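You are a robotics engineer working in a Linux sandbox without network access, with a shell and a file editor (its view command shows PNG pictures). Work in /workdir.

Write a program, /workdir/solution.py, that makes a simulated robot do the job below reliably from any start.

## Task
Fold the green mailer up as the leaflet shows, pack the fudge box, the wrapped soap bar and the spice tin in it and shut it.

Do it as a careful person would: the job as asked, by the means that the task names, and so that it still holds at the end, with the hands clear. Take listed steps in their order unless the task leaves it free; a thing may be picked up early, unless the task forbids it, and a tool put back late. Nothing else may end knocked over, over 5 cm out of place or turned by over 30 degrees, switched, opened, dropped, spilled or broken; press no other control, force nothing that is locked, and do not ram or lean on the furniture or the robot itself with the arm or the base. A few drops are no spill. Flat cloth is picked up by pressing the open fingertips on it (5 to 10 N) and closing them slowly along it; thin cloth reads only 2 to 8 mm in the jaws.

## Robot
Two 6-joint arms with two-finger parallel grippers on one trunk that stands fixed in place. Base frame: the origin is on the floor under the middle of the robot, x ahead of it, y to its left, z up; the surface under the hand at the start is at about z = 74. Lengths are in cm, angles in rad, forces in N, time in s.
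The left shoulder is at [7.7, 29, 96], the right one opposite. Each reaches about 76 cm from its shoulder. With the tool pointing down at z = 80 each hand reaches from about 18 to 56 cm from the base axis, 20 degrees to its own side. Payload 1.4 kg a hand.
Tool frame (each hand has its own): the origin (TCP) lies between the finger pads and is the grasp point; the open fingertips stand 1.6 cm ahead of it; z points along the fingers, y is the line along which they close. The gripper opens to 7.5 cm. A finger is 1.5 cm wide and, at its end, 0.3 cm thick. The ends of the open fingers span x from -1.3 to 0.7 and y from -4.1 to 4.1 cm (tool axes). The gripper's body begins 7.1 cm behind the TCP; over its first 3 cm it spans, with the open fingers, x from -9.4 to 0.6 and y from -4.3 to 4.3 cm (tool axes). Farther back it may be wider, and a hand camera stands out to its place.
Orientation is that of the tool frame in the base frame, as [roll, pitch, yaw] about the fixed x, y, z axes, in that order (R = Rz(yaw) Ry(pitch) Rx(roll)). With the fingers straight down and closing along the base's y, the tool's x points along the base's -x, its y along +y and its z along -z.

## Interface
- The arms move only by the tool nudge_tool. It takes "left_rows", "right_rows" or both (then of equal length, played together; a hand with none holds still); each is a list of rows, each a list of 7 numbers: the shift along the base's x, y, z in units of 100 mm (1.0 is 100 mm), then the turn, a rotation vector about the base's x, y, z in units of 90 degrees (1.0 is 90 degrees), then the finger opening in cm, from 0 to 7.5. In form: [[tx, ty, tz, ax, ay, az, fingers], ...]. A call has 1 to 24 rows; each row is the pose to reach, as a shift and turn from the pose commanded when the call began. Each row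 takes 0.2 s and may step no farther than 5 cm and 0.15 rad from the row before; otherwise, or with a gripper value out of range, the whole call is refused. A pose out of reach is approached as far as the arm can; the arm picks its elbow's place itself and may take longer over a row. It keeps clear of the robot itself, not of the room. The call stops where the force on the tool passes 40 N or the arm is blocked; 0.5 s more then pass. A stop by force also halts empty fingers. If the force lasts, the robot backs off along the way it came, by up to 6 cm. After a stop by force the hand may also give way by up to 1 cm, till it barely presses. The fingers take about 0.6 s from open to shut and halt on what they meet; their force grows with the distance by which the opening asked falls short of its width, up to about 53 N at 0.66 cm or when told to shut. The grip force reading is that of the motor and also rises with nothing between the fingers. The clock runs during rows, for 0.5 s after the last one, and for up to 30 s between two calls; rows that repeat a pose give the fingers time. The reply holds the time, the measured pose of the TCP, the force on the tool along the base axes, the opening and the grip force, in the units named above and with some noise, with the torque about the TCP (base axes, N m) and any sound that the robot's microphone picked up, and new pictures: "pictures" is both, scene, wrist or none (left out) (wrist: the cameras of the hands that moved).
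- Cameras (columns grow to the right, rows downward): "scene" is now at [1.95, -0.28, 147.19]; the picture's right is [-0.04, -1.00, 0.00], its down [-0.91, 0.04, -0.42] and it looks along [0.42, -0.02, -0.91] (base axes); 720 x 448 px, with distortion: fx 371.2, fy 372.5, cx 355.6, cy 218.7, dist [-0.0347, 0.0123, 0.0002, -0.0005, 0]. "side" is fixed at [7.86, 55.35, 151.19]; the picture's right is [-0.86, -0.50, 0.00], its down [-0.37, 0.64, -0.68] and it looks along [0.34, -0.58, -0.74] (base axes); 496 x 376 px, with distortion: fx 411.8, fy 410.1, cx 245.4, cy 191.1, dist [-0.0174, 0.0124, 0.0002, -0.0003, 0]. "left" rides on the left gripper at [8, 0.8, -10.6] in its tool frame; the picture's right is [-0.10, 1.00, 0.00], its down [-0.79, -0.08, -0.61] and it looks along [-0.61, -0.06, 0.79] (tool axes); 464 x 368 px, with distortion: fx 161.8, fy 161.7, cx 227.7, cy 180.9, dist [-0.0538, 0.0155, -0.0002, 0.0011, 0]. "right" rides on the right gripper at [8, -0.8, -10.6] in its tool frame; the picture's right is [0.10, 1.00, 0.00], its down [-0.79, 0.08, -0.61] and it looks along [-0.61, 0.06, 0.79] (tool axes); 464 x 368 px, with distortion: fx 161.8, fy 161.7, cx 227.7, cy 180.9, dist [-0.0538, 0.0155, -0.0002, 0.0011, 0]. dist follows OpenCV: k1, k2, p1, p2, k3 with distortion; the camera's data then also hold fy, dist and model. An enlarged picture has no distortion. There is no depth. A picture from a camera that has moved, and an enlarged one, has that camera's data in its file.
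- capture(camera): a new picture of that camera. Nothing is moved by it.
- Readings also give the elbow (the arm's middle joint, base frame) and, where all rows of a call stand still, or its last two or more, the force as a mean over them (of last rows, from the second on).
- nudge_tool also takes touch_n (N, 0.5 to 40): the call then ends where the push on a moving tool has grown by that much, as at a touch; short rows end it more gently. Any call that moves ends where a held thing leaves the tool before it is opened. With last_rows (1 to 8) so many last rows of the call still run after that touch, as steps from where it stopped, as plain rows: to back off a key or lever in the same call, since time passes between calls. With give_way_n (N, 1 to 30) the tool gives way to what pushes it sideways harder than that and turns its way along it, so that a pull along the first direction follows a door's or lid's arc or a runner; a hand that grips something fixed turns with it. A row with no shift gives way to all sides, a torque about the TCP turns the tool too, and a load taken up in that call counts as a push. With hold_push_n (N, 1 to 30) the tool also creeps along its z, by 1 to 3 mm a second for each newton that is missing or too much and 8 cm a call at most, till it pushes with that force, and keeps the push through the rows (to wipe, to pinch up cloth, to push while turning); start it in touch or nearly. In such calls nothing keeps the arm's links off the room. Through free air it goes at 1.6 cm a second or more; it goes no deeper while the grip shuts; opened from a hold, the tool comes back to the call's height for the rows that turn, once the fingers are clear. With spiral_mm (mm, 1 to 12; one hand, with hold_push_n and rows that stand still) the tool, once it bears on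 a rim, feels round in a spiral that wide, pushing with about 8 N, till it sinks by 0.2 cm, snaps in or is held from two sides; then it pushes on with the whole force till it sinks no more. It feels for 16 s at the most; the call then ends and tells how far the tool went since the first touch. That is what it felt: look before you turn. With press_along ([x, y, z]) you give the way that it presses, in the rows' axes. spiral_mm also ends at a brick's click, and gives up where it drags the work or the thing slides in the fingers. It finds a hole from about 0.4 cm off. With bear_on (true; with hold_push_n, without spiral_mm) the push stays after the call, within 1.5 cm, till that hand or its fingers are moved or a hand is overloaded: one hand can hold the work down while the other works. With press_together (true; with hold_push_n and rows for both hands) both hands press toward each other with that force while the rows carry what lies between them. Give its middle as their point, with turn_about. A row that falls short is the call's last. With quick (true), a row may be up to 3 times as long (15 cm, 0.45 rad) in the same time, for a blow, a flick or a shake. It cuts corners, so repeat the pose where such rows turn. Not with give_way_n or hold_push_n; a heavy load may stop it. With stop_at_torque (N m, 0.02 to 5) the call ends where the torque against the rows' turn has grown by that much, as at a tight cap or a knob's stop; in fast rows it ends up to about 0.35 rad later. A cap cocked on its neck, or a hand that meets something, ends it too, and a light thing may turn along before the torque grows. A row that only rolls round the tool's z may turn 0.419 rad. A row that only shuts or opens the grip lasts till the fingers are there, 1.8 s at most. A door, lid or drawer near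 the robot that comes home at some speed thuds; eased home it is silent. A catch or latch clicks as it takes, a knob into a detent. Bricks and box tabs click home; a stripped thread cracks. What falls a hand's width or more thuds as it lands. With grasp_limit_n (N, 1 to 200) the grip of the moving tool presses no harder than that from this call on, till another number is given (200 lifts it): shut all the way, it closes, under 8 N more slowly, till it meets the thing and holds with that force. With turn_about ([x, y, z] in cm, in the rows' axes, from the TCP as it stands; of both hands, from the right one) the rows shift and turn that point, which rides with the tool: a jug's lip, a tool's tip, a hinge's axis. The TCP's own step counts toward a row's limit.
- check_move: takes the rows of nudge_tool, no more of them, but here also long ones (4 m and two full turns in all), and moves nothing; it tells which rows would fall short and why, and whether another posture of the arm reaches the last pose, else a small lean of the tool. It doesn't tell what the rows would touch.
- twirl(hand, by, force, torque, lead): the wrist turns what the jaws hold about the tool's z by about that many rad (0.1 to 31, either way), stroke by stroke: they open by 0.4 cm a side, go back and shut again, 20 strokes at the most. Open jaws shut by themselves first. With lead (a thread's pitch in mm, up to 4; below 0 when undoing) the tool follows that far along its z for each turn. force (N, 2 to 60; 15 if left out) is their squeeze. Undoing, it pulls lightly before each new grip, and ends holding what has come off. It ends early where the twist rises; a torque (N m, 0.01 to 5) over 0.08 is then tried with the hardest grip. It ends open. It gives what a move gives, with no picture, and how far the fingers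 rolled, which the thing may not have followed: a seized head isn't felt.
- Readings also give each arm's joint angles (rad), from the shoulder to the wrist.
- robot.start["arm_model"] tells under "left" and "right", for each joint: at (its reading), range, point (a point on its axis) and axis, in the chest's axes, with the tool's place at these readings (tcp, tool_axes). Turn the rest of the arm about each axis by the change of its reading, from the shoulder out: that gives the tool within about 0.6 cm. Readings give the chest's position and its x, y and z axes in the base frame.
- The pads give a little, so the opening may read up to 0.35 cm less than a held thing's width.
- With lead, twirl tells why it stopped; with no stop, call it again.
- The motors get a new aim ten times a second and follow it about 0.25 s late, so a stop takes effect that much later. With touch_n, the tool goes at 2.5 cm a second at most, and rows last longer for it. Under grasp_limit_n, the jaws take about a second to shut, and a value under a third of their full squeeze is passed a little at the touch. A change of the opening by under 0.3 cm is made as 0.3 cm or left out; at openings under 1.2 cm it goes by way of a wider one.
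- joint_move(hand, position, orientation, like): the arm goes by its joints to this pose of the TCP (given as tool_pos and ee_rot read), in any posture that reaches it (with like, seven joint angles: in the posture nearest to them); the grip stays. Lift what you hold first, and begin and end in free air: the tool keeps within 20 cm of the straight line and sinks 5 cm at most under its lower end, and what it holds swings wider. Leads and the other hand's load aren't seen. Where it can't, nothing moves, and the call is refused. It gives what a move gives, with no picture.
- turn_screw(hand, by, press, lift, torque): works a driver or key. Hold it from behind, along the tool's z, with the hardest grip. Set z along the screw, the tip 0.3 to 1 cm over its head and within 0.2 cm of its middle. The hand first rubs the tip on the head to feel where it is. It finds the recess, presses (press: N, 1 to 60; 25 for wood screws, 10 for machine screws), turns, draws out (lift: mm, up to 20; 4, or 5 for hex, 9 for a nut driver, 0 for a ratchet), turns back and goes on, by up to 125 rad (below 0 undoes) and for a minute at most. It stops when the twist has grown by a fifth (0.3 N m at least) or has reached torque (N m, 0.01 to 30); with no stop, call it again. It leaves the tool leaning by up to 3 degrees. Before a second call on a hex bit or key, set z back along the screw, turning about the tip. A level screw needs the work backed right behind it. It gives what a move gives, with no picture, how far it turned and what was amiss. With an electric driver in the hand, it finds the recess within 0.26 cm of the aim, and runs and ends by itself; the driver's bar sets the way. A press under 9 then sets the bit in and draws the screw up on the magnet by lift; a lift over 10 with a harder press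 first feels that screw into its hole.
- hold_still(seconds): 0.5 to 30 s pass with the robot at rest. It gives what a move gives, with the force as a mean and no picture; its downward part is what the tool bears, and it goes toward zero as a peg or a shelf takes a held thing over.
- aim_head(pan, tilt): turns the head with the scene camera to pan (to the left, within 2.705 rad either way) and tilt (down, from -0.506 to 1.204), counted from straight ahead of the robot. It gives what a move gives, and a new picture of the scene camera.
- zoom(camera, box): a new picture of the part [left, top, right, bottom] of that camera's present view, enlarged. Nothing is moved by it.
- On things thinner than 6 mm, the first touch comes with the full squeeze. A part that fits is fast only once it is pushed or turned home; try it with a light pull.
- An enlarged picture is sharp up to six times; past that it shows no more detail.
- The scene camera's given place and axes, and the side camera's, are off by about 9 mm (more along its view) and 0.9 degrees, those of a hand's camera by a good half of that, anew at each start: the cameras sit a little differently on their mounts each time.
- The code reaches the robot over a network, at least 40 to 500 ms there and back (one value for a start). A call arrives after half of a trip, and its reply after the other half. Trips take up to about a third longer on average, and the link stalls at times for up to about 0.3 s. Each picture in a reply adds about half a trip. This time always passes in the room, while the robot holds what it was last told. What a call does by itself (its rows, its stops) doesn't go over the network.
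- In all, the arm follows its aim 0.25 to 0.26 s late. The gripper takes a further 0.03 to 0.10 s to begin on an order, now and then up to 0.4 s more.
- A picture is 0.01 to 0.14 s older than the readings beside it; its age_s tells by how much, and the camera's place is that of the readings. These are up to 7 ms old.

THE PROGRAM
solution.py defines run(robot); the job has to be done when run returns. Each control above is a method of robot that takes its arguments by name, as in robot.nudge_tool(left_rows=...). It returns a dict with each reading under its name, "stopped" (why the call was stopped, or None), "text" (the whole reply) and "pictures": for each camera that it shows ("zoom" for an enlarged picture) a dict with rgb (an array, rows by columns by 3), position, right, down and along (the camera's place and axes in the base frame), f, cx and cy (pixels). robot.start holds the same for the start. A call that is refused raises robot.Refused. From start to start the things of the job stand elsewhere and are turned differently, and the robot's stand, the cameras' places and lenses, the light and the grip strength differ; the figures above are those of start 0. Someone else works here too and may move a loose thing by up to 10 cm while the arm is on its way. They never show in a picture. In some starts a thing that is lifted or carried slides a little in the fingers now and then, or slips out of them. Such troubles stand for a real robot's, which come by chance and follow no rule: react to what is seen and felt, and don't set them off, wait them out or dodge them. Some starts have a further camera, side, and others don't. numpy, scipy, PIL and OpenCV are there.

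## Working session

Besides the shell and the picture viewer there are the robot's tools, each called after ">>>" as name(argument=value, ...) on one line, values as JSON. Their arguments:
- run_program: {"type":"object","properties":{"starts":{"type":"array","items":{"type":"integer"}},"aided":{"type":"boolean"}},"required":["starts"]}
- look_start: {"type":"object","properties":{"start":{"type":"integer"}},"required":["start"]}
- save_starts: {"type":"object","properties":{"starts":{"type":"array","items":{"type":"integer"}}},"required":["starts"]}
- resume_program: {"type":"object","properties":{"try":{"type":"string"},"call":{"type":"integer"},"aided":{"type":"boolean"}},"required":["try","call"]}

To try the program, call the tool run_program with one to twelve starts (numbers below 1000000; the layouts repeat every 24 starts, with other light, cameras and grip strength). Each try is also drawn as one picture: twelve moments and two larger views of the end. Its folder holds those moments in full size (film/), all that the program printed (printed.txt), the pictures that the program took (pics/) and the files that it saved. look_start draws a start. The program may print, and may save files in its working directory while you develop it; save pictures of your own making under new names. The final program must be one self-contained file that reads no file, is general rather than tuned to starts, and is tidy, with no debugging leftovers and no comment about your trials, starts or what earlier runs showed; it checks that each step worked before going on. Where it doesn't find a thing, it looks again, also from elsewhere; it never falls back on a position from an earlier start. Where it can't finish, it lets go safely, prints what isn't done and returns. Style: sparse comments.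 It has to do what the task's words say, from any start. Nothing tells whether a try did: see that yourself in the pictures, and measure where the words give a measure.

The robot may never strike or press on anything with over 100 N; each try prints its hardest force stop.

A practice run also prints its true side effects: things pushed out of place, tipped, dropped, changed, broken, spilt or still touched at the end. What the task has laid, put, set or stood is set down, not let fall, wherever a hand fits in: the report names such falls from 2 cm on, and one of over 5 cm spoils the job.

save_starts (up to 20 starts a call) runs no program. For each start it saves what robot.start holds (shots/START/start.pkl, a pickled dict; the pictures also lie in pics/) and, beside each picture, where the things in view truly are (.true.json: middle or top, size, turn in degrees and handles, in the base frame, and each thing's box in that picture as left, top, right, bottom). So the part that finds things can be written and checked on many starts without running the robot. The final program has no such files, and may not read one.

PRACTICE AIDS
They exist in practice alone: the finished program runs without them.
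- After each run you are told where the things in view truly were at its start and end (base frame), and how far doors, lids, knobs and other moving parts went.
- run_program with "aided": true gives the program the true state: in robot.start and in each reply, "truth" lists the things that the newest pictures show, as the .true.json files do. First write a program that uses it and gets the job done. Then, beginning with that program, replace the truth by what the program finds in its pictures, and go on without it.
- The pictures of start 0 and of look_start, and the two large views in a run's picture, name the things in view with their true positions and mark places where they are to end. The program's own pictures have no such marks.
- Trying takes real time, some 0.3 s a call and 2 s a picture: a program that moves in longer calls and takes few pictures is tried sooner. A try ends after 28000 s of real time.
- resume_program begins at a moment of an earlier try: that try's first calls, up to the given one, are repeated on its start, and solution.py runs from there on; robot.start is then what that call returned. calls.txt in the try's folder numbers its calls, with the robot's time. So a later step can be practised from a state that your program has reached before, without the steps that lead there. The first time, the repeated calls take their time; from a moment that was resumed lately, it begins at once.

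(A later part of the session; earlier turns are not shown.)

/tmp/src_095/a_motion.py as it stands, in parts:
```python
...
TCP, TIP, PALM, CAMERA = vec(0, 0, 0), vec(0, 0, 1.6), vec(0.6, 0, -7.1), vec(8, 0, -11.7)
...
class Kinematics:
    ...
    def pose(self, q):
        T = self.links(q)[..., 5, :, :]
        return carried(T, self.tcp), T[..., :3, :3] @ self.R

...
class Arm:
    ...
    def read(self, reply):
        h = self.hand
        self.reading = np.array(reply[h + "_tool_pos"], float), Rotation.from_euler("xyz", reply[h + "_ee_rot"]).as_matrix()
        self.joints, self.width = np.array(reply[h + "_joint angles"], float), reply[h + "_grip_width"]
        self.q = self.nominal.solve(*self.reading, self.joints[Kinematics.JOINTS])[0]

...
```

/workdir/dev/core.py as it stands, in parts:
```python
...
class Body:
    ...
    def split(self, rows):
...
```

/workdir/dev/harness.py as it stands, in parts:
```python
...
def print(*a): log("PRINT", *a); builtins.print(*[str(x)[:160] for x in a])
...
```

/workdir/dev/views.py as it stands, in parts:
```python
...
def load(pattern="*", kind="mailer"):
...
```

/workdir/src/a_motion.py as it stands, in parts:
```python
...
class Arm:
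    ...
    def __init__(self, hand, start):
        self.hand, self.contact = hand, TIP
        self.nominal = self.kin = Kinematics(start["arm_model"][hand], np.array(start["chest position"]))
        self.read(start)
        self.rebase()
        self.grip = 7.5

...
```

```bash
cd /workdir; sed -n 360,700p src/f_job.py
```

```text
            return under_lid(m, h, fold, gain, 13, ramp(fold, [20, 60], [9, 6.5]))

        beside, clear = under_lid(m, h, start, 0, 13, 16.5, 0.3), under_lid(m, h, 48, 0, 13, 18)
        self.go({h: beside.raised(5)})
        self.one(h, [beside, under(start)], 1.8)
        self.sweep(h, under, start, ((35, 50), (65, 80), (92, 102)))
        self.one(h, [under(85), under(65), under(48), clear, clear.raised(5)], 2.5)
        self.m = m.folded({"back": 50})

    def fold_back(self):
        self.bring(ROOM_WALLED, max(33, self.edge + 5.5), max(35, self.edge + 7))
        h = self.freer_hand()
        self.hold(OTHER[h], (15.6, -1), slant(32, 0), FRONT, 22)
        m, start = self.m, self.m["back"] + 5

        def under(fold, gain=0):
            return under_lid(m, h, fold, gain, ramp(fold, [60, 80, 110, 135], [11, 13, 13, 9.5]), ramp(fold, [20, 70, 120], [10.5, 7, 3]))

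        self.go({h: under_lid(m, h, start, 0, 11, 17, 1)})
        self.sweep(h, under, start, ((75, 90), (105, 120, 135)))
        self.one(h, [on_back_wall(m, h, *args) for args in ((138, 7, 2), (139, 4.6, 3))], 1, 1)
        self.one(h, [on_back_wall(m, h, *args) for args in ((145, 5, 18), (150, 5, 24))], 1, 6)
        self.one(h, [on_back_wall(m, h, 140, 4.8, 4), on_back_wall(m, h, 132, 8, 0), under(115), under(95), under(80),
                     under_lid(m, h, 80, 0, 11, 17)], 2)
        self.m = m.folded({"back": 82})

    def hold_inside(self, h):
        self.bring(ROOM_WALLED, max(37.5, self.edge + 11), max(40.5, self.edge + 13))
        self.hold(h, (6.5, 0.3), *tilted(0, 31), 20)

    def hold_side(self, h):
        self.go({h: astride_side(self.m, h, 9, 3.5)})
        self.one(h, [astride_side(self.m, h, 0.5, 3.5)], 1.5)
        self.body.settle(h)
        self.one(h, [astride_side(self.m, h, *args) for args in ((0, 1.5), (0, 0, 5))], 1.5, 3)
        self.look()

    def leave_sides(self, *hands):
        self.body.fingers(dict.fromkeys(hands, 3))
        self.body.move({h: [astride_side(self.m, h, back, 3) for back in (0.7, 9)] for h in hands}, 1.5)

    def fold_ears(self, h):
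        self.hold_inside(OTHER[h])
        for wall in ("back", "front"):
            m, ear = self.m, f"{h} {wall} ear"
            if m[ear] < 70:
                self.approach({h: at_ear(m, h, wall, m[ear], 0, 1.5)}, 4 if wall == "back" else 7)
                self.sweep(h, lambda *args: at_ear(m, h, wall, *args), m[ear], ((20, 45, 70), (90, 115, 135), (150, 160)))
                back = [at_ear(m, h, wall, fold, 0) for fold in (150, 125, 100, 78)]
                self.one(h, back + [back[-1].backed(8)], 2)
                self.m = m.folded({ear: 82})
                self.park(h)
                self.look({ear: 82})

    def push_wing_back(self, h):
        self.hold_side(OTHER[h])
        m = self.m
        way = [m.goal(h, (12.8, v, 12.5), slant(25, 55), FRONT, 0, push * Y) for v, push in ((1, 0), (4.5, 0), (9, 3))]
        self.approach({h: way[0]}, 3)
        self.one(h, way[1:] + way[:1], 1.5)
        self.park(h)
        self.leave_sides(OTHER[h])

    def lift_side(self, h):
        self.hold_inside(OTHER[h])
        m, start = self.m, max(self.m[h + " outer"], 0)
        slope = max(48, start + m.roll(h) + 4)

        def side(fold, least, *args):
            return lifting_side(m, h, max(fold, start), max(least, slope - 48 + min(least, 48)), *args)

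        self.go({h: side(0, 44, 9, 5)})
        self.one(h, [side(0, 46, 5, 4.5), side(0, 48, 2.8, 1.5), side(0, 48, 2.8, 0)], 1.5, 3)
        self.one(h, [side(*args, 2.8, 0, 2) for args in ((10, 50), (30, 60), (50, 70), (70, 82), (92, 92))], 1.5)
        self.one(h, [side(70, 82, 2.8, 0), side(50, 75, 2.8, 0), side(50, 75, 2.8, 4), side(50, 75, 8, 4.5)], 2)
        self.m = m.folded({h + " outer": 43})

    def roll_side(self, h):
        other, first = OTHER[h], not self.m.latched
        self.hold_inside(other) if first else self.hold_side(other)
        m = self.m
        raising = ((20.5, 4, 55, 4.5), (13.6, 4, 55, 4.5, 1.5), (12, 4.6, 42, 4.5, 1.5, 1), (10.6, 4.6, 28, 4.5, 1.5, 2))
        rolling = ((10.3, 3.8, 10, 4.5, 1, 4), (10.1, 3, 3, 3.8, 0, 4), (10.1, 2.4, 0, 2.5, 0, 3), (10.2, 2.4, 0, 1.5, 0, 2))
        self.go({h: rolling_side(m, h, 23, 7, 45, 4.5)})
        self.one(h, [rolling_side(m, h, *raising[0])], 2.5)
        self.one(h, [rolling_side(m, h, *args) for args in raising[1:] + ((10.5, 4.6, 25, 4.5, 0.5, 2),)], 1)
        self.m = m.folded({h + " outer": 88, h + " top": 15, h + " inner": 80})
        if first:
            self.release()
            self.stand_wall(other, "front")
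            self.free_wall(other, "front")
            self.stand_wall(other, "back")
            self.m = self.m.folded({"front": 88, "back": 91})
        else:
            self.body.settle(other)
        m = self.recentred()
        for args in rolling:
            self.one(h, [rolling_side(m, h, *args)], 1, 1)
        self.m = m.folded({h + " outer": 90, h + " top": 60, h + " inner": 115})
        if first:
            self.free_wall(other, "back")
            self.park(other)
        if self.seat(h):
            return self.leave_sides(*([h] if first else HANDS))
        if first:
            self.hold(other, (6.5, 0.3), *tilted(0, 31), 20)
        self.one(h, [rolling_side(m, h, *args[:4]) for args in (raising + rolling)[::-1]] + [rolling_side(m, h, 25, 7, 45, 4.5)], 1.5)
        self.m = m.folded({h + " top": 35, h + " inner": 70})
        self.park(h)
        self.release() if first else self.leave_sides(other)

    def stand_wall(self, h, wall):
        """Stands a long wall upright by its ear, so that the other ears lie low enough for the inner wall to pass."""
        m, fold = self.m, np.clip(self.m[wall], 55, 88)
        self.approach({h: round_ear(m, h, wall, fold, 4, u=9.9).backed(2)}, 6)
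        self.one(h, [round_ear(m, h, wall, fold, 4, u=9.9)], 1.5)
        self.one(h, [round_ear(m, h, wall, fold, grip) for grip in (2, 0)], 1, 4, grasp_limit_n=15)
        self.one(h, [round_ear(m, h, wall, (fold + 92) / 2, 0, 6), round_ear(m, h, wall, 92, 0, 11 if wall == "front" else 16)], 1, 2)

    def free_wall(self, h, wall):
        loose = round_ear(self.m, h, wall, 90, 3)
        self.one(h, [loose.opened(0), loose], 1, 2, grasp_limit_n=200)
        self.one(h, [loose.backed(8)], 2)

    def seat(self, h):
        """Leans the hand inward, which sets the tabs over their slots, and presses the ridge down with the palm."""
        arm, heard = self.body.arm[h], ""
        arm.contact, arm.grip = PALM, 1.5
        for inward in (12, 14, 11, 15):
            self.one(h, [on_ridge(self.m, h, 7.2, 0)], 1, 2, grasp_limit_n=16)
            m = self.recentred()
            self.one(h, [on_ridge(m, h, 7.1, 0, inward)], 1, 2)
            self.body.settle(h)
            for press, less in ((8, 0), (15, 0), (21, 1), (25, 4)):
                self.one(h, [on_ridge(m, h, 6.5, press, inward - less)], 1, 4)
                heard += self.body.heard
            self.one(h, [on_ridge(m, h, 6.6, 8, 3), on_ridge(m, h, 7.2, 0)], 1, grasp_limit_n=200)
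            if "click" in heard:
                break
        arm.contact = TIP
        return "click" in heard

    # ------------------------------------------------------------ the goods

    def pack_goods(self):
        for kind, u in zip(list(self.unpacked), (5.4, -5.4, 0)):
            before = filling(self.eyes.near, self.m)
            self.achieve("not all goods are packed", lambda m: filling(self.eyes.near, m) > before + 9, self.pack, kind, u, tries=6)
            self.unpacked.remove(kind)

    def pack(self, kind, u):
        self.bring(ROOM_BOX, max(38, self.edge + 11), max(42, self.edge + 13))
        self.find_goods()
        found = [good for good in self.goods if good.kind == kind]
        if not found:
            return
        good = min(found, key=lambda good: good.centre[0] - 40 * min(good.support, 0.5))
        h, m, width = "left" if good.centre[1] > 0 else "right", self.m, 2 * good.half[1]
        arm, taking = self.body.arm[h], self.pick(h, good)
        if kind == "tin":
            axes = m.R @ rot(X, 10) @ frame(Z, OUTWARD * SIDE[h])
        else:
            axes = m.R @ rot(Y, -12 * np.sign(u)) @ frame(Z, FRONT)
        centre = m.point(vec(u, 0.35, 0.85)) + axes[:, 2] * HEIGHT / 2
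        laying = round_good(kind, centre, axes, 0)
        above = laying.shifted(8.5 * axes[:, 2] + m.R @ FRONT * (0 if kind == "tin" else 0.8))
        try:
            self.one(h, [taking.raised(5)], 2, carrying=True)
            self.go({h: above}, 4.2, carrying=True)
            self.body.settle(h)
            view = self.eyes.wrist(h)
            slide = slide_in_hand(view, Good(kind, good.half, arm.point((centre - laying.p) @ laying.R), axes))
            if not -2.4 < slide < 1.7:
                raise Stopped("the good is held by its end")
            shift = axes[:, 0] * np.clip(-0.8 * slide, -0.7, 1.7)
            laying, above = laying.shifted(shift), above.shifted(shift)
            self.one(h, [above, laying], 1.2, carrying=True)
            if arm.shortfall[2] < -3:
                raise Stopped("the good came down on a wall")
        except Stopped:
            if arm.width > width - 1 and "left the tool" not in self.body.heard:
                self.put_back(h, taking)
            raise
        self.body.settle(h)
        self.body.fingers({h: width + 0.7}, grasp_limit_n=200)
        self.one(h, [above.opened(width + 0.7)], 1.5)

    def pick(self, h, good):
        self.goods.remove(good)
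        arm, turns = self.body.arm[h], range(0, 360, 30 if good.kind == "tin" else 180)
        ways = [round_good(good.kind, good.centre, rot(Z, turn) @ good.axes, 7.5) for turn in turns]
        taking = ways[np.argmin(self.awkwardness(h, ways))]
        self.go({h: taking.raised(7)}, grasp_limit_n=20)
        self.one(h, [taking], 2)
        self.body.settle(h)
        if arm.shortfall[2] < -0.8:
            raise Stopped("a finger came down on something")
        self.body.fingers({h: 0}, 6)
        if abs(arm.width - 2 * good.half[1] + 0.1) > 0.45:
            raise Stopped("the good isn't gripped right")
        return taking.opened(0)

    def put_back(self, h, taking):
        self.one(h, [self.body.arm[h].here.raised(max(0.5, TABLE + 12 - self.body.arm[h].here.p[2]))], 1.5, carrying=True)
        self.go({h: taking.raised(5)}, 4.2, carrying=True)
        self.one(h, [taking], 1.2, carrying=True)

    # ------------------------------------------------------------ the lid

    def shut_lid(self):
        self.goods = []
        self.ready_lid()
        self.achieve("the lid isn't shut", lambda m: lid_tilt(m) > 84 and min(m[wing] for wing in WINGS) > 60, self.close_lid, "right",
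                     expected={"lid": 90, "flap": 88, **dict.fromkeys(WINGS, 90)}, tries=5)

    def ready_lid(self):
        least = 55 if lid_tilt(self.m) < 16 else 62
        if self.m["flap"] < least or min(self.m[wing] for wing in WINGS) < 55:
            self.achieve("the lid isn't open", lambda m: lid_tilt(m) < 16, self.open_lid, expected={"lid": 0})
            for h in HANDS:
                self.achieve(f"the {h} wing isn't bent", lambda m: m[h + " wing"] > 55, self.bend_wing, h, expected={h + " wing": 66})
            self.achieve("the flap isn't bent", lambda m: m["flap"] > least, self.bend_flap, "right", expected={"flap": 66})

    def close_lid(self, h):
        if lid_tilt(self.m) > 62:
            self.approach({h: on_lid(self.m, h, lid_tilt(self.m), 7)}, 6)
        else:
            self.ready_lid()
            self.tuck_flap(h)
        m = self.m
        self.one(h, [on_lid(m, h, 88, 7, 8), on_lid(m, h, 93, 7, 12, -3)], 1, 3)
        self.one(h, [on_lid(m, h, 90, 6.5), on_lid(m, h, 90, 6.5).raised(14)], 2)
        self.m = m.folded({"lid": 90, "flap": 88})

    def square_up(self):
        if lid_tilt(self.m) < 20:
            self.bring(ROOM_BOX, max(38.5, self.edge + 11), max(43, self.edge + 13))
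        return self.m

    def bend_wing(self, hand):
        """Grips the wing and turns it far in, while the other hand holds the mailer by the other wing."""
        m = self.square_up()
        start = {h: m[h + " wing"] for h in HANDS}

        def wing(h, fold, grip, r=4):
            if h == hand:
                return round_wing(m, h, max(fold, start[h]), 51, grip, r)
            return round_wing(m, h, min(start[h], max(start[h] - 22, 175 - fold)), 70, grip, r)

        self.go({h: wing(h, -20, 6, 9) for h in HANDS})
        self.both(wing, [(-20, 6)], 2.5)
        self.both(wing, [(-20, 2), (-20, 0)], 1, 4)
        self.both(wing, [(fold, 0) for fold in (20, 45, 70, 95, 115, 132)], 1.5, 2)
        self.both(wing, [(fold, 0) for fold in (105, 85, 70)], 1.5)
        self.body.fingers(dict.fromkeys(HANDS, 3))
        self.both(wing, [(68, 3, 10)], 2.5)
        self.m = m.folded({hand + " wing": 66})

    def bend_flap(self, h):
        """Grips the flap and turns it level while the box rocks back; then the rear finger alone pushes it on."""
        m = self.square_up()
        lid, start = lid_tilt(m), lid_tilt(m) + m["flap"]

        def round_flap(fold, grip, s=2.9, more=0, press=0):
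            lean_back = ramp(fold, [start, max(start + 8, 60)], [lid, -25])
            return at_flap(m, h, lean_back, fold, max(fold, 12) + more, grip, s, press * vec(0, 0.25, -1), TIP)

        def behind_flap(lean_back, fold, tilt, grip, s, press=0):
            return at_flap(m, h, lean_back, fold, tilt, grip, s, -press * Z, finger(grip, -1))

        self.go({h: round_flap(start + 8, 7.5, 8, 8)})
        self.one(h, [round_flap(start + 4, 7.5, more=4)], 2.5)
        self.one(h, [round_flap(start, grip) for grip in (2, 0)], 1, 3)
        self.one(h, [round_flap(fold, 0, press=4.5) for fold in (10, 25, 40, 55, 70, 82) if fold > start or fold > 80], 1.5)
        end = ramp(m["flap"], [15, 45, 65], [100, 108, 104])
        self.one(h, [behind_flap(-24, 82, 75, 2, 2.9, 6), behind_flap(-24, 91, 57, 5.2, 2.9, 6), behind_flap(-24, end, 45, 7, 2.9, 6.5)], 1.2, 2)
        self.one(h, [behind_flap(*args) for args in ((-18, 90, 45, 7, 3), (-10, 72, 45, 7, 3.2), (-5, 56, 45, 7, 5), (-5, 50, 45, 7, 8))], 1.5)
        self.m = m.folded({"flap": 66})

    def swing_lid(self, to):
        """Sweeps both wings in between loosely held jaws and leads the lid to that tilt."""
        m = self.square_up()
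        start = lid_tilt(m)

        def lid(h, *args):
            return round_lid(m, h, *args)

        ahead = ramp(start, [30, 45], [3, 2.3])
        self.go({h: lid(h, start, 18, ahead, 4.5, 8.5) for h in HANDS})
        self.both(lid, [(start, 14, ahead, 4.5)], 2.5)
        self.body.settle(*HANDS)
        self.both(lid, [(start, *args) for args in ((11.5, ahead, 4.5), (8.6, ahead, 4.4), (7, ahead - 0.4, 3.6), (6.1, 1.95, 2.1))], 1, 1)
        self.both(lid, [(fold, 6.1, 1.95, 2.1, 6.8, max(0, to / 47 * fold / 30)) for fold in np.linspace(start, to, 5)[1:]], 1.5, 2)
        self.m = m.folded({"lid": to, **dict.fromkeys(WINGS, 88)})

    def leave_wings(self, *hands):
        ways = (6.6, 2.4, 3.6), (11, 2.3, 3.6), (18, 2.2, 3.6, 8)
        self.body.move({h: [round_lid(self.m, h, max(0, self.m["lid"] - 1), *args) for args in ways] for h in hands}, 1.3)

    def open_lid(self):
        self.swing_lid(-22)
        self.m = self.m.folded({"lid": 0})
        self.leave_wings(*HANDS)

    def tuck_flap(self, h):
        """Pinches the flap under over the lid's corner and lowers it behind the front wall."""
        self.swing_lid(50)
        self.leave_wings(h)
        other, arm = OTHER[h], self.body.arm[h]
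        hold = round_lid(self.m, other, 50, 6.1, 1.95, 2.1)
        m = self.recentred()
        bending = [over_corner(m, h, 47, *args) for args in (
            (min(m["flap"], 70), 4.3, 5, 4, 0, 0, 10), (85, 4.3, 5, 1.5, 1, 0.5, 5), (104, 4.3, 4.5, 0.7, 1.5, 1.2), (118, 4.3, 4.3, 0, 2.5, 1.5))]
        self.approach({h: bending[0]}, 4)
        self.body.move({h: bending[1:], other: [hold.pushing(m.R @ FRONT * pull) for pull in (1.5, 2.2, 2.5)]}, 1, 1)
        m = self.recentred()
        self.one(h, [over_corner(m, h, 49, 122, 4.3, 4.3, 0, 3, 1)], 1, 1)
        self.leave_wings(other)
        for args in ((52, 124, 4.2, 4.4, 0, 3, 0.7), (61, 124, 3.9, 5.2, 0, 3.5, 0.5), (71, 122, 3.6, 6, 0, 4)):
            self.one(h, [over_corner(m, h, *args)], 1, 1)
            m = self.recentred()
            lag = (over_corner(m, h, *args).p - arm.here.p) @ m.R
            if lag[1] > 1.35 or lag[2] < -1.2:
                self.one(h, bending[::-1] + [bending[0].backed(7)], 1.2)
                raise Stopped("the flap doesn't go in")
        for args in ((78, 6.3, 6, 12, 4.9), (82, 6.5, 7, 3)):
            self.one(h, [on_lid(m, h, *args)], 1, 2)


def run(robot):
    job = Job(robot)
    try:
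        job.run()
    except (Stuck, Stopped) as why:
        print(f"Not finished: {why}")
        job.let_go()
    else:
        print("The mailer is folded, packed and shut.")
```

```bash
cd /workdir; cat src/d_eyes.py; cat src/b_model.py
```

```text
# ---------------------------------------------------------------- the cameras

def camera_pose(picture):
    axes = np.stack([picture["right"], picture["down"], picture["along"]], 1)
    return np.array(picture["position"], float), Rotation.from_matrix(axes).as_matrix()


def change_between(pose, other):
    return np.r_[(other[0] - pose[0]) @ pose[1], rotvec(pose[1].T @ other[1])]


class Eyes:
    """The cameras. The flat blank serves as a gauge for how they and the arms truly sit."""
    HEAD_DOUBT, HAND_DOUBT = np.repeat([1, 0.016], 3), np.repeat([1, 0.1], 3)

    def __init__(self, body):
        self.body, self.robot, self.fix = body, body.robot, np.zeros(6)
        self.told = {h: change_between(body.arm[h].reading, camera_pose(self.robot.start["pictures"][h])) for h in HANDS}
        self.mount = dict(self.told)

    def balls(self):
        """What the robot hides with its arms and its chest."""
        chest = np.linspace((7.8, -33, 100), (7.8, 33, 100), 23), np.full(23, 4.8)
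        centres, radii = map(np.concatenate, zip(chest, *(arm.kin.spheres(arm.q, arm.width) for arm in self.body.arm.values())))
        return centres, radii * 1.15 + 0.4

    def survey(self, pan=0.0, tilt=1.12):
        picture = self.robot.aim_head(pan=pan, tilt=tilt)["pictures"]["scene"]
        self.head = camera_pose(picture)
        self.wide = View(picture, nudged(self.head, self.fix), self.balls())
        return self.wide

    def close_up(self, points, margin=3):
        pixels = self.wide.pixels(np.concatenate([points + margin * (X + Y), points - margin * (X + Y)]))
        box = np.r_[np.clip(pixels.min(0), 0, self.wide.size - 60), np.clip(pixels.max(0), 60, self.wide.size)]
        picture = self.robot.zoom(camera="scene", box=[int(v) for v in box])["pictures"]["zoom"]
        return View(picture, nudged(camera_pose(picture), self.fix), self.balls())

    def wrist(self, h):
        picture, arm = self.robot.capture(camera=h)["pictures"][h], self.body.arm[h]
        p, R = camera_pose(picture)
        tool = R @ turned(self.told[h][3:]).T
        arm.q = arm.nominal.solve(p - tool @ self.told[h][:3], tool, arm.q)[0]
        return View(picture, nudged(arm.kin.pose(arm.q), self.mount[h]), self.balls())

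    def gauge_head(self, blank):
        view = self.close_up(blank.surface(), 4)
        found = view.resect(blank, view.pose, (25, 15, 8, 4, 3, 3), self.HEAD_DOUBT * 2)
        if found is None:
            raise Stuck("the mailer doesn't look like a flat blank")
        (p, R), turn = found[0], -np.degrees(rotvec(found[0][1] @ self.head[1].T)[2])
        self.fix = change_between(self.head, (blank.origin + rot(Z, turn) @ (p - blank.origin), rot(Z, turn) @ R))
        return blank.at(blank.x, blank.y, blank.turn + turn)

    def sight(self, h, blank):
        view = self.wrist(h)
        found = view.resect(blank, view.pose, (25, 25, 15, 15, 8, 4, 3, 3), self.HAND_DOUBT)
        return [(self.body.arm[h].q, *found)] if found else []

    def gauge_arm(self, h, sights):
        """The joints' offsets, the shift and tilt of the arm's foot, and the camera's seat that explain the sights."""
        doubt, usual = np.repeat([0.04, 2, 0.007, 0.5, 0.008], [6, 3, 2, 3, 3]), np.eye(17)[10] * -0.017

        def model(c):
            seat = change_between((TCP, np.eye(3)), nudged(nudged((TCP, np.eye(3)), self.told[h]), c[11:]))
            return self.body.arm[h].nominal.corrected(c[:6], c[6:9], c[9:11]), seat

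        def misses(c):
            kin, seat = model(c)
            seen = [weight @ change_between(pose, nudged(kin.pose(q), seat)) for q, pose, weight in sights]
            return np.concatenate(seen + [(c - usual) / doubt])

        return model(least_squares(misses, usual, loss="soft_l1", f_scale=2, x_scale=doubt).x)

    def gauge_arms(self, blank, sights):
        """Fits both arms, then shifts everything so that the readings are right on the whole."""
        errors = []
        for h, arm in self.body.arm.items():
            arm.kin, self.mount[h] = self.gauge_arm(h, sights[h])
            errors += [arm.kin.pose(q)[0] - arm.nominal.pose(q)[0] for q, _, _ in sights[h]]
        shift = -np.mean(errors, 0) * (X + Y)
        for arm in self.body.arm.values():
            arm.kin = arm.kin.corrected(0, shift, (0, 0))
        self.fix[:3] += shift @ self.head[1]
        return blank.at(blank.x + shift[0], blank.y + shift[1], blank.turn)

    def mailer(self, guesses, changed):
        """Looks where the mailer should be, and then over the whole table."""
        for attempt in range(3):
            self.near = self.close_up(np.concatenate([m.surface() for m in guesses]), 5)
            found, support = follow(self.near, guesses, changed)
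            if support > 0.6 - 0.07 * attempt:
                return found
            wide = self.survey()
            guesses = [locate(wide, m, range(-90, 91, 5))[1] for m in guesses[:2] + [found]]
            changed = NAMES if attempt else changed
        raise Stuck("the mailer isn't seen standing on its base")

    def goods(self, kinds, places):
        """Looks at each part of the table under its own exposure, and then from the hands, till all goods are plain to see."""
        candidates, found = [], []
        for source in (-33, 33, 0, *HANDS):
            outlines = Outlines(self.wrist(source) if source in HANDS else self.close_up(vec((40, source, TABLE + 1)), 22))
            candidates += [good for kind in sorted(set(kinds)) for good in outlines.candidates(kind, places)]
            missing, found = list(kinds), []
            for good in sorted(candidates, key=lambda good: -good.support):
                if good.kind in missing and not any(map(good.overlaps, found)):
                    missing.remove(good.kind)
                    found.append(good)
            if not missing and found[-1].support > 0.48:
                break
        return found


# ---------------------------------------------------------------- the mailer
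# Its axes: u along it to the right, v toward the lid, z up. Each panel has its parent, a point and
# the direction of its crease, and its outline on the flat blank. The base's own fold is how far it
# rocks back under the lid's weight.

def blank_panels():
    def mirrored(half):
        return half + [(-u, v) for u, v in half[::-1]]

    notch = [(1.05 * np.cos(a), -11.8 + 1.05 * np.sin(a)) for a in rad([72, 36, 0])]
    panels = {
        "base": (None, (0, 5.65), (-1, 0), mirrored([(9.8, -5.65), (9.8, 5.65)])),
        "front": ("base", (0, -5.65), (-1, 0), mirrored(notch + [(9.5, -11.8), (9.5, -5.65)])),
        "back": ("base", (0, 5.65), (1, 0), mirrored([(9.5, 5.65), (9.5, 11.75)])),
        "lid": ("back", (0, 11.75), (1, 0), mirrored([(8.73, 11.75), (8.73, 22.8)])),
        "flap": ("lid", (0, 22.8), (1, 0), mirrored([(8.26, 22.8), (8.26, 26.2), (7.9, 27.25), (7.2, 27.95), (6.2, 28.3)])),
    }
    ear = [(9.5, 6.1), (14.3, 6.1), (14.76, 6.55), (14.76, 9.98), (12.25, 11.4), (9.5, 11.62)]
    wing = [(8.73, 11.95), (10.15, 12.5), (11.25, 13.2), (12.35, 14.35), (13.3, 15.7), (13.93, 16.85), (13.93, 20.28), (8.73, 22.17)]
    for h, s in SIDE.items():
        for name, parent, outline in (
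                ("outer", "base", [(9.8, -5.8), (15.93, -5.8), (15.93, 5.8), (9.8, 5.8)]),
                ("top", h + " outer", [(15.93, -5.42), (16.57, -5.42), (16.57, 5.42), (15.93, 5.42)]),
                ("inner", h + " top", [(16.57, -5.39), (22.56, -5.07), (22.56, 5.07), (16.57, 5.39)]),
                ("front ear", "front", [(u, -v) for u, v in ear[::-1]]), ("back ear", "back", ear), ("wing", "lid", wing)):
            panels[h + " " + name] = (parent, (s * outline[0][0], 0), (0, -s), [(s * u, v) for u, v in outline[::s]])
    return panels


CARD = 0.3
PANELS = blank_panels()
NAMES = list(PANELS)
PARENTS = [NAMES.index(p[0] or "base") for p in PANELS.values()]
HINGES = np.array([twist(vec(*p[1], 0), vec(*p[2], 0)) for p in PANELS.values()])
OUTLINES = [np.array(p[3]) for p in PANELS.values()]
SIDE_PARTS = ("outer", "top", "inner", "front ear", "back ear")
WINGS = [h + " wing" for h in HANDS]


def panel_map():
    """Which panel covers each millimetre of the blank (-1: none)."""
    cells = np.full((640, 640), -1, np.int16)
    for i, outline in enumerate(OUTLINES):
        cv2.fillPoly(cells, [np.round((outline[:, ::-1] + 32) * 80).astype(np.int32)], i, shift=3)
    return cells


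PANEL_MAP = panel_map()


def panel_at(uv):
    cell = np.clip(uv * 10 + 320.5, 0, 639).astype(int)
    return PANEL_MAP[cell[..., 0], cell[..., 1]]


def placements(states):
    """The panels' frames for states of x, y, turn and the creases' folds (cm and degrees)."""
    T = swings(HINGES, rad(states[..., 3:]))
    T[..., 0, :, :] = swings(twist(TCP, Z), rad(states[..., 2] - 90)) @ T[..., 0, :, :]
    T[..., 0, :2, 3] += states[..., :2]
    T[..., 0, 2, 3] += TABLE + CARD / 2
    for i in range(1, len(NAMES)):
        T[..., i, :, :] = T[..., PARENTS[i], :, :] @ T[..., i, :, :]
    return T


class Mailer:
    """Where the mailer lies, and how far each crease is folded."""

    def __init__(self, state):
        self.state = np.r_[state, np.zeros(len(NAMES) + 3 - len(state))]
        self.x, self.y, self.turn = self.state[:3]
        self.origin, self.R = vec(self.x, self.y, TABLE), rot(Z, self.turn - 90)

    def __getitem__(self, crease):
        return self.state[NAMES.index(crease) + 3]

    def roll(self, h):
        return self[h + " top"] + self[h + " inner"]

    @property
    def latched(self):
        return [h for h in HANDS if self[h + " outer"] > 78 and self.roll(h) > 160]

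    def folded(self, folds):
        return Mailer(np.r_[self.state[:3], [folds.get(name, self[name]) for name in NAMES]])

    def at(self, x, y, turn=0):
        return Mailer(np.r_[x, y, turn, self.state[3:]])

    def pitched(self, degrees, lift):
        """Tipped over its back crease, or for a negative angle over its front crease."""
        new, pivot, R = copy.copy(self), Y * np.copysign(5.65, degrees), rot(X, -degrees)
        new.origin, new.R = self.point(pivot - R @ pivot + Z * lift), self.R @ R
        return new

    def point(self, local):
        return self.origin + local @ self.R.T

    def local(self, point, hand="right"):
        return (point - self.origin) @ self.R * vec(SIDE[hand], 1, 1)

    def surface(self):
        uv = np.mgrid[-23:23:0.6, -12:29:0.6].reshape(2, -1).T
        panel = panel_at(uv)
        return carried(placements(self.state)[panel], np.c_[uv, np.zeros(len(uv))])[panel >= 0]

    def goal(self, hand, point, z, x, grip=None, force=(0, 0, 0), at=TIP):
        """Brings the tool's point `at` to a point. It is given for the right hand; the left gets the mirror image."""
        mirror = vec(SIDE[hand], 1, 1)
        R = self.R @ frame(mirror * z, mirror * x)
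        return Goal(self.point(mirror * point) - R @ (at * vec(1, SIDE[hand], 1)), R, grip, self.R @ (mirror * force))


# ---------------------------------------------------------------- ways through free air

class Room:
    """Distances to the table, the robot's front, some points and some balls."""
    CORNER, CELLS = vec(8, -64, TABLE), (80, 128, 44)

    def __init__(self, points, balls=((), ())):
        free = np.ones(self.CELLS, bool)
        cells = np.round(points - self.CORNER).astype(int)
        free[tuple(cells[((cells >= 0) & (cells < self.CELLS)).all(1)].T)] = False
        for centre, radius in zip(*balls):
            low, high = (np.clip(centre - self.CORNER + way * radius + 0.5, 0, self.CELLS).astype(int) for way in (-1, 1))
            block = tuple(map(slice, low, high))
            free[block] &= norm(np.moveaxis(np.mgrid[block], 0, -1) + self.CORNER - centre, axis=-1) > radius
        self.distance = ndimage.distance_transform_edt(free).astype(np.float32) - 0.2

    def clearance(self, points):
        cells = np.clip(points - self.CORNER + 0.5, 0, np.array(self.CELLS) - 1).astype(int)
        front = np.maximum(points[..., 0] - 14.5, points[..., 2] - 90)
        beyond = np.maximum(points[..., 2] - TABLE - self.CELLS[2], 0)
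        return np.minimum(self.distance[cells[..., 0], cells[..., 1], cells[..., 2]] + beyond,
                          np.minimum(points[..., 2] - TABLE + 0.7, front))

    def route(self, arm, goal, load=0):
        """Goals that take the arm to a goal: straight by its joints if that is clear, else by two postures on the way."""
        kin, grip = arm.kin, max(arm.grip, goal.grip)
        start, end = arm.want, kin.reach(goal)[0]
        blend = np.array([ramp(np.linspace(0, 3, 37), range(4), row) for row in np.eye(4)]).T

        def costs(vias):
            nodes = np.concatenate([np.tile(start, (len(vias), 1, 1)), vias, np.tile(end, (len(vias), 1, 1))], 1)
            points, radii = kin.spheres(blend @ nodes, grip, load)
            danger = np.maximum(2.4 + 0.3 * radii - (self.clearance(points) - radii), 0).max(-1) ** 3
            steps = norm(np.diff(points[:, :, ::6], axis=1), axis=-1).max(-1)
            return steps.sum(-1), (steps * 2 * (danger[:, 1:] + danger[:, :-1])).sum(-1)

        best = np.linspace(start, end, 4)[1:3]
        if costs(best[None])[1][0] < 6:
            return [Goal(goal.p, goal.R, goal.grip, q=end)]
        outward = -Y * SIDE[arm.hand]
        near = [[q] + [kin.solve(p + shift, R, q)[0] for shift in
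                       (-7 * R[:, 2], 9 * Z, 10 * outward + 4 * Z, 6 * Z - 7 * X, 16 * outward + 10 * Z - 5 * X)]
                for q in (start, end) for p, R in [kin.pose(q)]]
        vias = np.array([best] + [[a, b] for a in near[0] for b in near[1]])
        noise, low = np.random.default_rng(0), np.maximum(kin.low + 0.06, [-9, -9, 0.5, -9, -9, -9])
        for spread in np.geomspace(0.25, 0.04, 9):
            kept = vias[np.argsort(sum(costs(vias)))[:4]]
            changes = noise.normal(size=(10, 4, 2, 6)) * (noise.random((10, 4, 2, 6)) < 0.5) * vec(0.5, 0.6, 0.7, 1, 1, 1.5)
            vias = np.r_[kept, np.clip(kept + spread * changes, low, kin.high - 0.06).reshape(-1, 2, 6)]
        return [Goal(*kin.pose(q), opening, q=q) for q, opening in zip((*vias[np.argmin(sum(costs(vias)))], end), (grip, grip, goal.grip))]
```

```bash
cd /workdir; cat /tmp/probe.py; python3 - <<'E'
import json,glob,numpy as np
for s in range(24):
    T={t['name']:t for f in glob.glob(f'shots/{s}/pics/*scene*.true.json') for t in (lambda j: j if isinstance(j,list) else j.get('things',j))(json.load(open(f)))}
    out=[]
    for n in ('fudge box','wrapped soap bar','spice tin'):
        if n in T:
            t=T[n]; c=t.get('centre') or t.get('middle'); out.append(f"{n[:5]} ({c[0]:.0f},{c[1]:.0f}) yaw {t['yaw']%180:.0f}")
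    b=[t for n,t in T.items() if 'basket' in n]
    print(s,*out, *[f"basket {np.round(t.get('centre') or t.get('top'))[:2]}" for t in b])
E
```

```text
def run(robot):
    s = SPY[0] = Spy(robot); s.step = "probe"; s.tried = []; job = s.job = Job(s); job.m = Mailer([45, 0, 0]); out = []
    job.body.move({h: [parked(h)] for h in HANDS}, 3.5); job.park(*HANDS)
    arm = job.body.arm["right"]; p0, R0 = arm.sent
    for x in (15, 18, 21, 24, 28):
        for y in (-18, -26, -34, -42, -50):
            for turn in range(0, 360, 30):
                g = round_good("block", vec(x, y, TABLE + 1), rot(Z, turn), 7.5); q, miss = arm.kin.reach(g)
                if miss > 0.3: out.append((x, y, turn, q, miss, None)); continue
                q1 = arm.kin.solve(g.p + 7 * Z, g.R, q)[0]
                poses = [arm.kin.pose(k) for k in np.linspace(arm.want, q1, 4)[1:]] + [(g.p, g.R)]
                rows = [[*map(float, (p - p0) / 10), *map(float, rotvec(R @ R0.T) / (np.pi / 2)), 7.5] for p, R in poses]
                try: text = robot.check_move(right_rows=rows)["text"]
                except robot.Refused as e: text = "REFUSED " + str(e)
                out.append((x, y, turn, q, miss, text))
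    pickle.dump(out, open("probe.pkl", "wb"))
0 fudge (31,-31) yaw 81 wrapp (43,-34) yaw 73 spice (36,30) yaw 75
1 fudge (27,-30) yaw 112 wrapp (39,-24) yaw 67 spice (33,37) yaw 90
2 fudge (35,-26) yaw 120 wrapp (48,-25) yaw 90 spice (45,35) yaw 80
3 fudge (34,-30) yaw 87 wrapp (48,-30) yaw 111 spice (44,34) yaw 93
4 fudge (33,-26) yaw 85 wrapp (45,-25) yaw 115 spice (41,34) yaw 105
5 fudge (41,-42) yaw 110 wrapp (53,-42) yaw 91 spice (50,20) yaw 103
6 fudge (29,-40) yaw 113 wrapp (40,-34) yaw 111 spice (32,27) yaw 80
7 fudge (35,-34) yaw 76 wrapp (49,-33) yaw 86 spice (45,31) yaw 76
8 fudge (42,-40) yaw 87 wrapp (52,-34) yaw 87 spice (51,26) yaw 108
9 fudge (42,-37) yaw 124 wrapp (56,-39) yaw 73 spice (46,28) yaw 91
10 fudge (33,-40) yaw 70 wrapp (44,-36) yaw 106 spice (38,27) yaw 103
11 fudge (37,-33) yaw 76 wrapp (47,-29) yaw 104 spice (42,32) yaw 86
12 fudge (42,-35) yaw 119 wrapp (52,-31) yaw 90 spice (48,29) yaw 93
13 fudge (32,-38) yaw 91 wrapp (42,-38) yaw 78 spice (40,24) yaw 97
14 fudge (24,-34) yaw 88 wrapp (37,-34) yaw 118 spice (34,32) yaw 127
15 fudge (38,-37) yaw 56 wrapp (54,-35) yaw 104 spice (51,26) yaw 103
16 fudge (41,-25) yaw 70 wrapp (56,-22) yaw 74 spice (50,41) yaw 79
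17 fudge (28,-41) yaw 88 wrapp (38,-44) yaw 65 spice (32,22) yaw 73
18 fudge (35,-40) yaw 78 wrapp (46,-44) yaw 86 spice (45,23) yaw 65
19 fudge (23,-40) yaw 99 wrapp (40,-39) yaw 108 spice (32,25) yaw 105
20 fudge (38,-39) yaw 91 wrapp (47,-35) yaw 77 spice (43,24) yaw 81
21 fudge (38,-40) yaw 75 wrapp (49,-36) yaw 85 spice (44,28) yaw 87
22 fudge (41,-36) yaw 63 wrapp (53,-29) yaw 106 spice (51,30) yaw 103
23 fudge (31,-41) yaw 112 wrapp (43,-43) yaw 78 spice (37,20) yaw 53
```

```bash
cd /workdir; python3 - <<'E'
import pickle
d=pickle.load(open('runs/106_start19/probe.pkl','rb'))
print(type(d),len(d)); 
for r in (d if isinstance(d,list) else d.items())[:3] if isinstance(d,list) else list(d.items())[:3]: print(r)
E
```

```text
<class 'list'> 300
(15, -18, 0, array([ 0.76181855,  0.18865413,  2.65642784,  0.60810177,  1.28656502,
       -2.01949   ]), np.float64(8.29641935839008), None)
(15, -18, 30, array([ 0.89772805,  0.21318407,  2.61345325,  0.70757934,  1.42221732,
       -2.01949   ]), np.float64(15.921426610012688), None)
(15, -18, 60, array([0.8764806 , 0.20238719, 2.61906834, 0.73326453, 1.63901978,
       2.01949   ]), np.float64(19.774762123397092), None)
```

```bash
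cd /workdir; cat src/*.py > /tmp/allsrc.py; python3 - <<'E'
exec(open('/tmp/allsrc.py').read())
import pickle
np.set_printoptions(precision=1,suppress=True,linewidth=200)
d=pickle.load(open('runs/106_start19/probe.pkl','rb'))
st=pickle.load(open('shots/19/start.pkl','rb'))
kin=Kinematics(st['arm_model']['right'],np.array(st['chest position']))
for x,y,turn,q,miss,text in d:
    if text is None or x<21 or turn not in (60,90,120,150,240,270,300) or y>-20: continue
    p,R=kin.pose(q); cam=p+R@CAMERA
    t=[l for l in text.split('\n') if 'row' in l.lower()]
    m=re.findall(r'[Rr]ow (\d).*?([0-9.]+) cm',text)
    print(x,y,turn,'cam',cam,'body' if 'body' in text else '', m, '' if m else text[:60].replace('\n',' '))
print([t for *_,t in d if t and 'body' in t][40])
E
```

```text
21 -26 120 cam [ 14.3 -14.4  83.5] body [('4', '3.9')] 
21 -26 150 cam [  9.4 -19.3  83.5] body [('4', '6.6')] 
21 -26 240 cam [ 14.3 -37.6  83.5] body [('4', '4.4')] 
21 -26 270 cam [ 21.  -39.4  83.5]  [] every row is in reach
21 -34 90 cam [ 21.  -20.6  83.5]  [] every row is in reach
21 -34 120 cam [ 14.3 -22.4  83.5] body [('4', '3.9')] 
21 -34 240 cam [ 14.3 -45.6  83.5] body [('4', '4.4')] 
21 -42 60 cam [ 27.7 -30.4  83.5] body [('4', '0.9')] 
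21 -42 90 cam [ 21.  -28.6  83.5]  [] every row is in reach
21 -42 120 cam [ 14.3 -30.4  83.5] body [('3', '4.6')] 
21 -42 150 cam [  9.4 -35.3  83.5] body [('3', '2.0')] 
21 -42 240 cam [ 14.3 -53.6  83.5] body [('4', '3.9')] 
21 -50 60 cam [ 27.7 -38.4  83.5]  [] every row is in reach
21 -50 90 cam [ 21.  -36.6  83.5]  [] every row is in reach
21 -50 120 cam [ 14.3 -38.4  83.5] body [('4', '3.9')] 
21 -50 150 cam [  9.4 -43.3  83.5] body [('4', '3.9')] 
24 -26 90 cam [ 23.9 -12.6  83.5]  [] every row is in reach
24 -26 120 cam [ 17.3 -14.4  83.5] body [('4', '3.7')] 
24 -26 150 cam [ 12.4 -19.3  83.5] body [('4', '3.9')] 
24 -26 240 cam [ 17.3 -37.6  83.5] body [('4', '2.9')] 
24 -26 270 cam [ 24.  -39.4  83.5]  [] every row is in reach
24 -34 90 cam [ 24.  -20.6  83.5]  [] every row is in reach
24 -34 120 cam [ 17.3 -22.4  83.5] body [('4', '3.8')] 
24 -34 150 cam [ 12.4 -27.3  83.5] body [('3', '5.7')] 
24 -34 240 cam [ 17.3 -45.6  83.5]  [] every row is in reach
24 -34 270 cam [ 23.9 -47.4  83.5]  [] every row is in reach
24 -42 60 cam [ 30.7 -30.4  83.5]  [] every row is in reach
24 -42 90 cam [ 24.  -28.6  83.5]  [] every row is in reach
24 -42 120 cam [ 17.3 -30.4  83.5] body [('4', '3.8')] 
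24 -42 150 cam [ 12.4 -35.3  83.5] body [('4', '5.0')] 
24 -42 240 cam [ 17.3 -53.6  83.5]  [] every row is in reach
24 -50 60 cam [ 30.7 -38.4  83.5]  [] every row is in reach
24 -50 90 cam [ 24.  -36.6  83.5]  [] every row is in reach
24 -50 120 cam [ 17.3 -38.4  83.5] body [('4', '3.7')] 
24 -50 150 cam [ 12.4 -43.3  83.5] body [('4', '3.9')] 
28 -26 90 cam [ 28.  -12.6  83.5]  [] every row is in reach
28 -26 120 cam [ 21.3 -14.4  83.5]  [] every row is in reach
28 -26 150 cam [ 16.4 -19.3  83.5] body [('4', '3.9')] 
28 -26 240 cam [ 21.3 -37.6  83.5]  [] every row is in reach
28 -26 270 cam [ 28.  -39.4  83.5]  [] every row is in reach
28 -34 90 cam [ 28.  -20.6  83.5]  [] every row is in reach
28 -34 120 cam [ 21.3 -22.4  83.5]  [] every row is in reach
28 -34 150 cam [ 16.4 -27.3  83.5] body [('4', '3.9')] 
28 -34 240 cam [ 21.3 -45.6  83.5]  [] every row is in reach
28 -34 270 cam [ 28.  -47.4  83.5]  [] every row is in reach
28 -42 60 cam [ 34.7 -30.4  83.5]  [] every row is in reach
28 -42 90 cam [ 28.  -28.6  83.5]  [] every row is in reach
28 -42 120 cam [ 21.3 -30.4  83.5]  [] every row is in reach
28 -42 150 cam [ 16.4 -35.3  83.5] body [('4', '3.9')] 
28 -42 240 cam [ 21.3 -53.6  83.5]  [] every row is in reach
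28 -50 60 cam [ 34.7 -38.4  83.5]  [] every row is in reach
28 -50 90 cam [ 28.  -36.6  83.5]  [] every row is in reach
28 -50 120 cam [ 21.3 -38.4  83.5]  [] every row is in reach
28 -50 150 cam [ 16.4 -43.3  83.5] body [('4', '3.9')] 
28 -50 240 cam [ 21.3 -61.6  83.5]  [] every row is in reach
right hand would fall short: row 4 (row 4: the arm would meet the robot's body; short by 0.9 cm and 0.0 rad; no clear posture reaches the last pose from here; it does with the tool turned by [0.122, 0.209, -0.105] rad about the base axes)
```

```bash
cd /workdir; awk '/^== 14 /{f=1} f' runs/103_start19/log.txt | head -50 | cut -c1-260; grep -n "gauge\|offsets" runs/103_start19/log.txt | cut -c1-250
```

```text
== 14 pack ('block', 5.4) call 395 t 797
GOODS 3 tin[30.6 24.8] s0.84 e0.1,0 block[ 23.  -40.2] s0.75 e0.1,-1 block[ 39.9 -39.1] s0.74 e0.2,-2
 [399] r[ 35.6 -20.9   7.5] d[0.4 0.2 0.1] g7.5 | box(41.8,-2.6,3)
  >>[400] right hand out of reach, approached as far as the arm can: row 1 (row 1: the arm would meet the robot's body; short by 0.9 cm and 0.017 rad)
 [400] r[ 35.9 -20.9   6.5] d[0. 0. 0.] g7.5 | 
PRINT pack was stopped: out of reach
 [401] r[ 36.  -20.6   6.5] d[-0.1 -0.3 -0.1] g7.5 | 
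 [402] r[ 32.8 -21.4  13.8] d[-0.2  0.3 -0. ] g7.5 | 
LOOK[405] (41.8,-2.6,3) s0.79 left right front=88 back=88
   filling 0
== 14 pack ('block', 5.4) call 405 t 816
GOODS 3 tin[30.6 24.8] s0.84 e0.1,0 block[ 23.  -40.2] s0.75 e0.1,-1 block[ 39.9 -39.1] s0.74 e0.2,-1
 [409] r[ 35.8 -21.    7.6] d[0.3 0.3 0.1] g7.5 | 
  >>[410] right hand out of reach, approached as far as the arm can: row 1 (row 1: the arm would meet the robot's body; short by 1.2 cm and 0.017 rad)
 [410] r[ 36.1 -21.    6.8] d[0. 0. 0.] g7.5 | 
PRINT pack was stopped: out of reach
 [411] r[ 36.1 -20.9   6.8] d[-0.1 -0.1 -0. ] g7.5 | 
 [412] r[ 32.8 -21.4  13.9] d[-0.1  0.1  0.2] g7.5 | 
LOOK[415] (41.8,-2.6,3) s0.81 left right front=88 back=88
   filling 0
== 14 pack ('block', 5.4) call 415 t 833
GOODS 3 tin[30.5 24.8] s0.83 e0.1,0 block[ 23.  -40.2] s0.76 e0.1,-1 block[ 39.9 -39.1] s0.73 e0.2,-3
 [419] r[ 35.7 -20.8   7.7] d[ 0.3  0.  -0. ] g7.5 | 
  >>[420] right hand out of reach, approached as far as the arm can: row 1 (row 1: the arm would meet the robot's body; short by 0.9 cm and 0.017 rad)
 [420] r[ 36.  -20.9   6.5] d[0. 0. 0.] g7.5 | 
PRINT pack was stopped: out of reach
 [421] r[ 36.1 -20.6   6.6] d[-0.1 -0.3 -0.1] g7.5 | 
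 [422] r[ 32.9 -21.4  13.6] d[-0.2  0.2  0.2] g7.5 | 
LOOK[425] (41.8,-2.6,3) s0.80 left right front=88 back=88
   filling 0
== 14 pack ('block', 5.4) call 425 t 851
GOODS 3 tin[30.5 24.8] s0.84 e0.1,0 block[ 23.  -40.2] s0.75 e0.1,-1 block[ 39.9 -39.1] s0.74 e0.2,-2
 [429] r[ 35.7 -20.9   7.4] d[0.3 0.2 0.2] g7.5 | 
  >>[430] right hand out of reach, approached as far as the arm can: row 1 (row 1: the arm would meet the robot's body; short by 0.9 cm and 0.017 rad)
 [430] r[ 36.  -20.9   6.5] d[0. 0. 0.] g7.5 | 
PRINT pack was stopped: out of reach
 [431] r[ 36.1 -20.7   6.5] d[-0.1 -0.3 -0. ] g7.5 | 
 [432] r[ 32.8 -21.5  13.6] d[-0.1  0.3  0.2] g7.5 | 
LOOK[435] (41.8,-2.6,3) s0.80 left right front=88 back=88
   filling 0
== 14 pack ('block', 5.4) call 435 t 869
GOODS 3 tin[30.6 24.8] s0.82 e0.1,0 block[ 23.  -40.2] s0.76 e0.1,0 block[ 39.9 -39.1] s0.74 e0.2,-3
 [439] r[ 35.9 -21.2   7.6] d[0.1 0.4 0.1] g7.5 | 
  >>[440] right hand out of reach, approached as far as the arm can: row 1 (row 1: the arm would meet the robot's body; short by 1.1 cm and 0.017 rad)
 [440] r[ 36.1 -20.9   6.9] d[0. 0. 0.] g7.5 | 
PRINT pack was stopped: out of reach
 [441] r[ 36.2 -20.8   6.9] d[-0.1 -0.1 -0. ] g7.5 | 
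 [442] r[ 33.  -21.6  13.9] d[-0.2  0.3  0.3] g7.5 | 
LOOK[445] (41.8,-2.6,3) s0.80 left right front=88 back=88
   filling 0
1:gauge {'left': 12, 'right': 12} frame error [-0.3 -0.   0.2] head [-0.6 -1.  -0.6 -0.   0.5 -0.2]
2:   left residuals [0.8 0.6 0.7 1.4 1.7 1.1 0.9 0.5 0.8 0.6 1.1 1. ] mm; offsets [-0.3  0.1  0.7  1.1  1.3 -1.9]
3:   right residuals [0.6 0.7 0.4 1.3 1.2 2.1 1.2 1.1 0.9 0.8 0.6 0.4] mm; offsets [ 0.5  0.1  0.5  2.5  1.4 -2.6]
```

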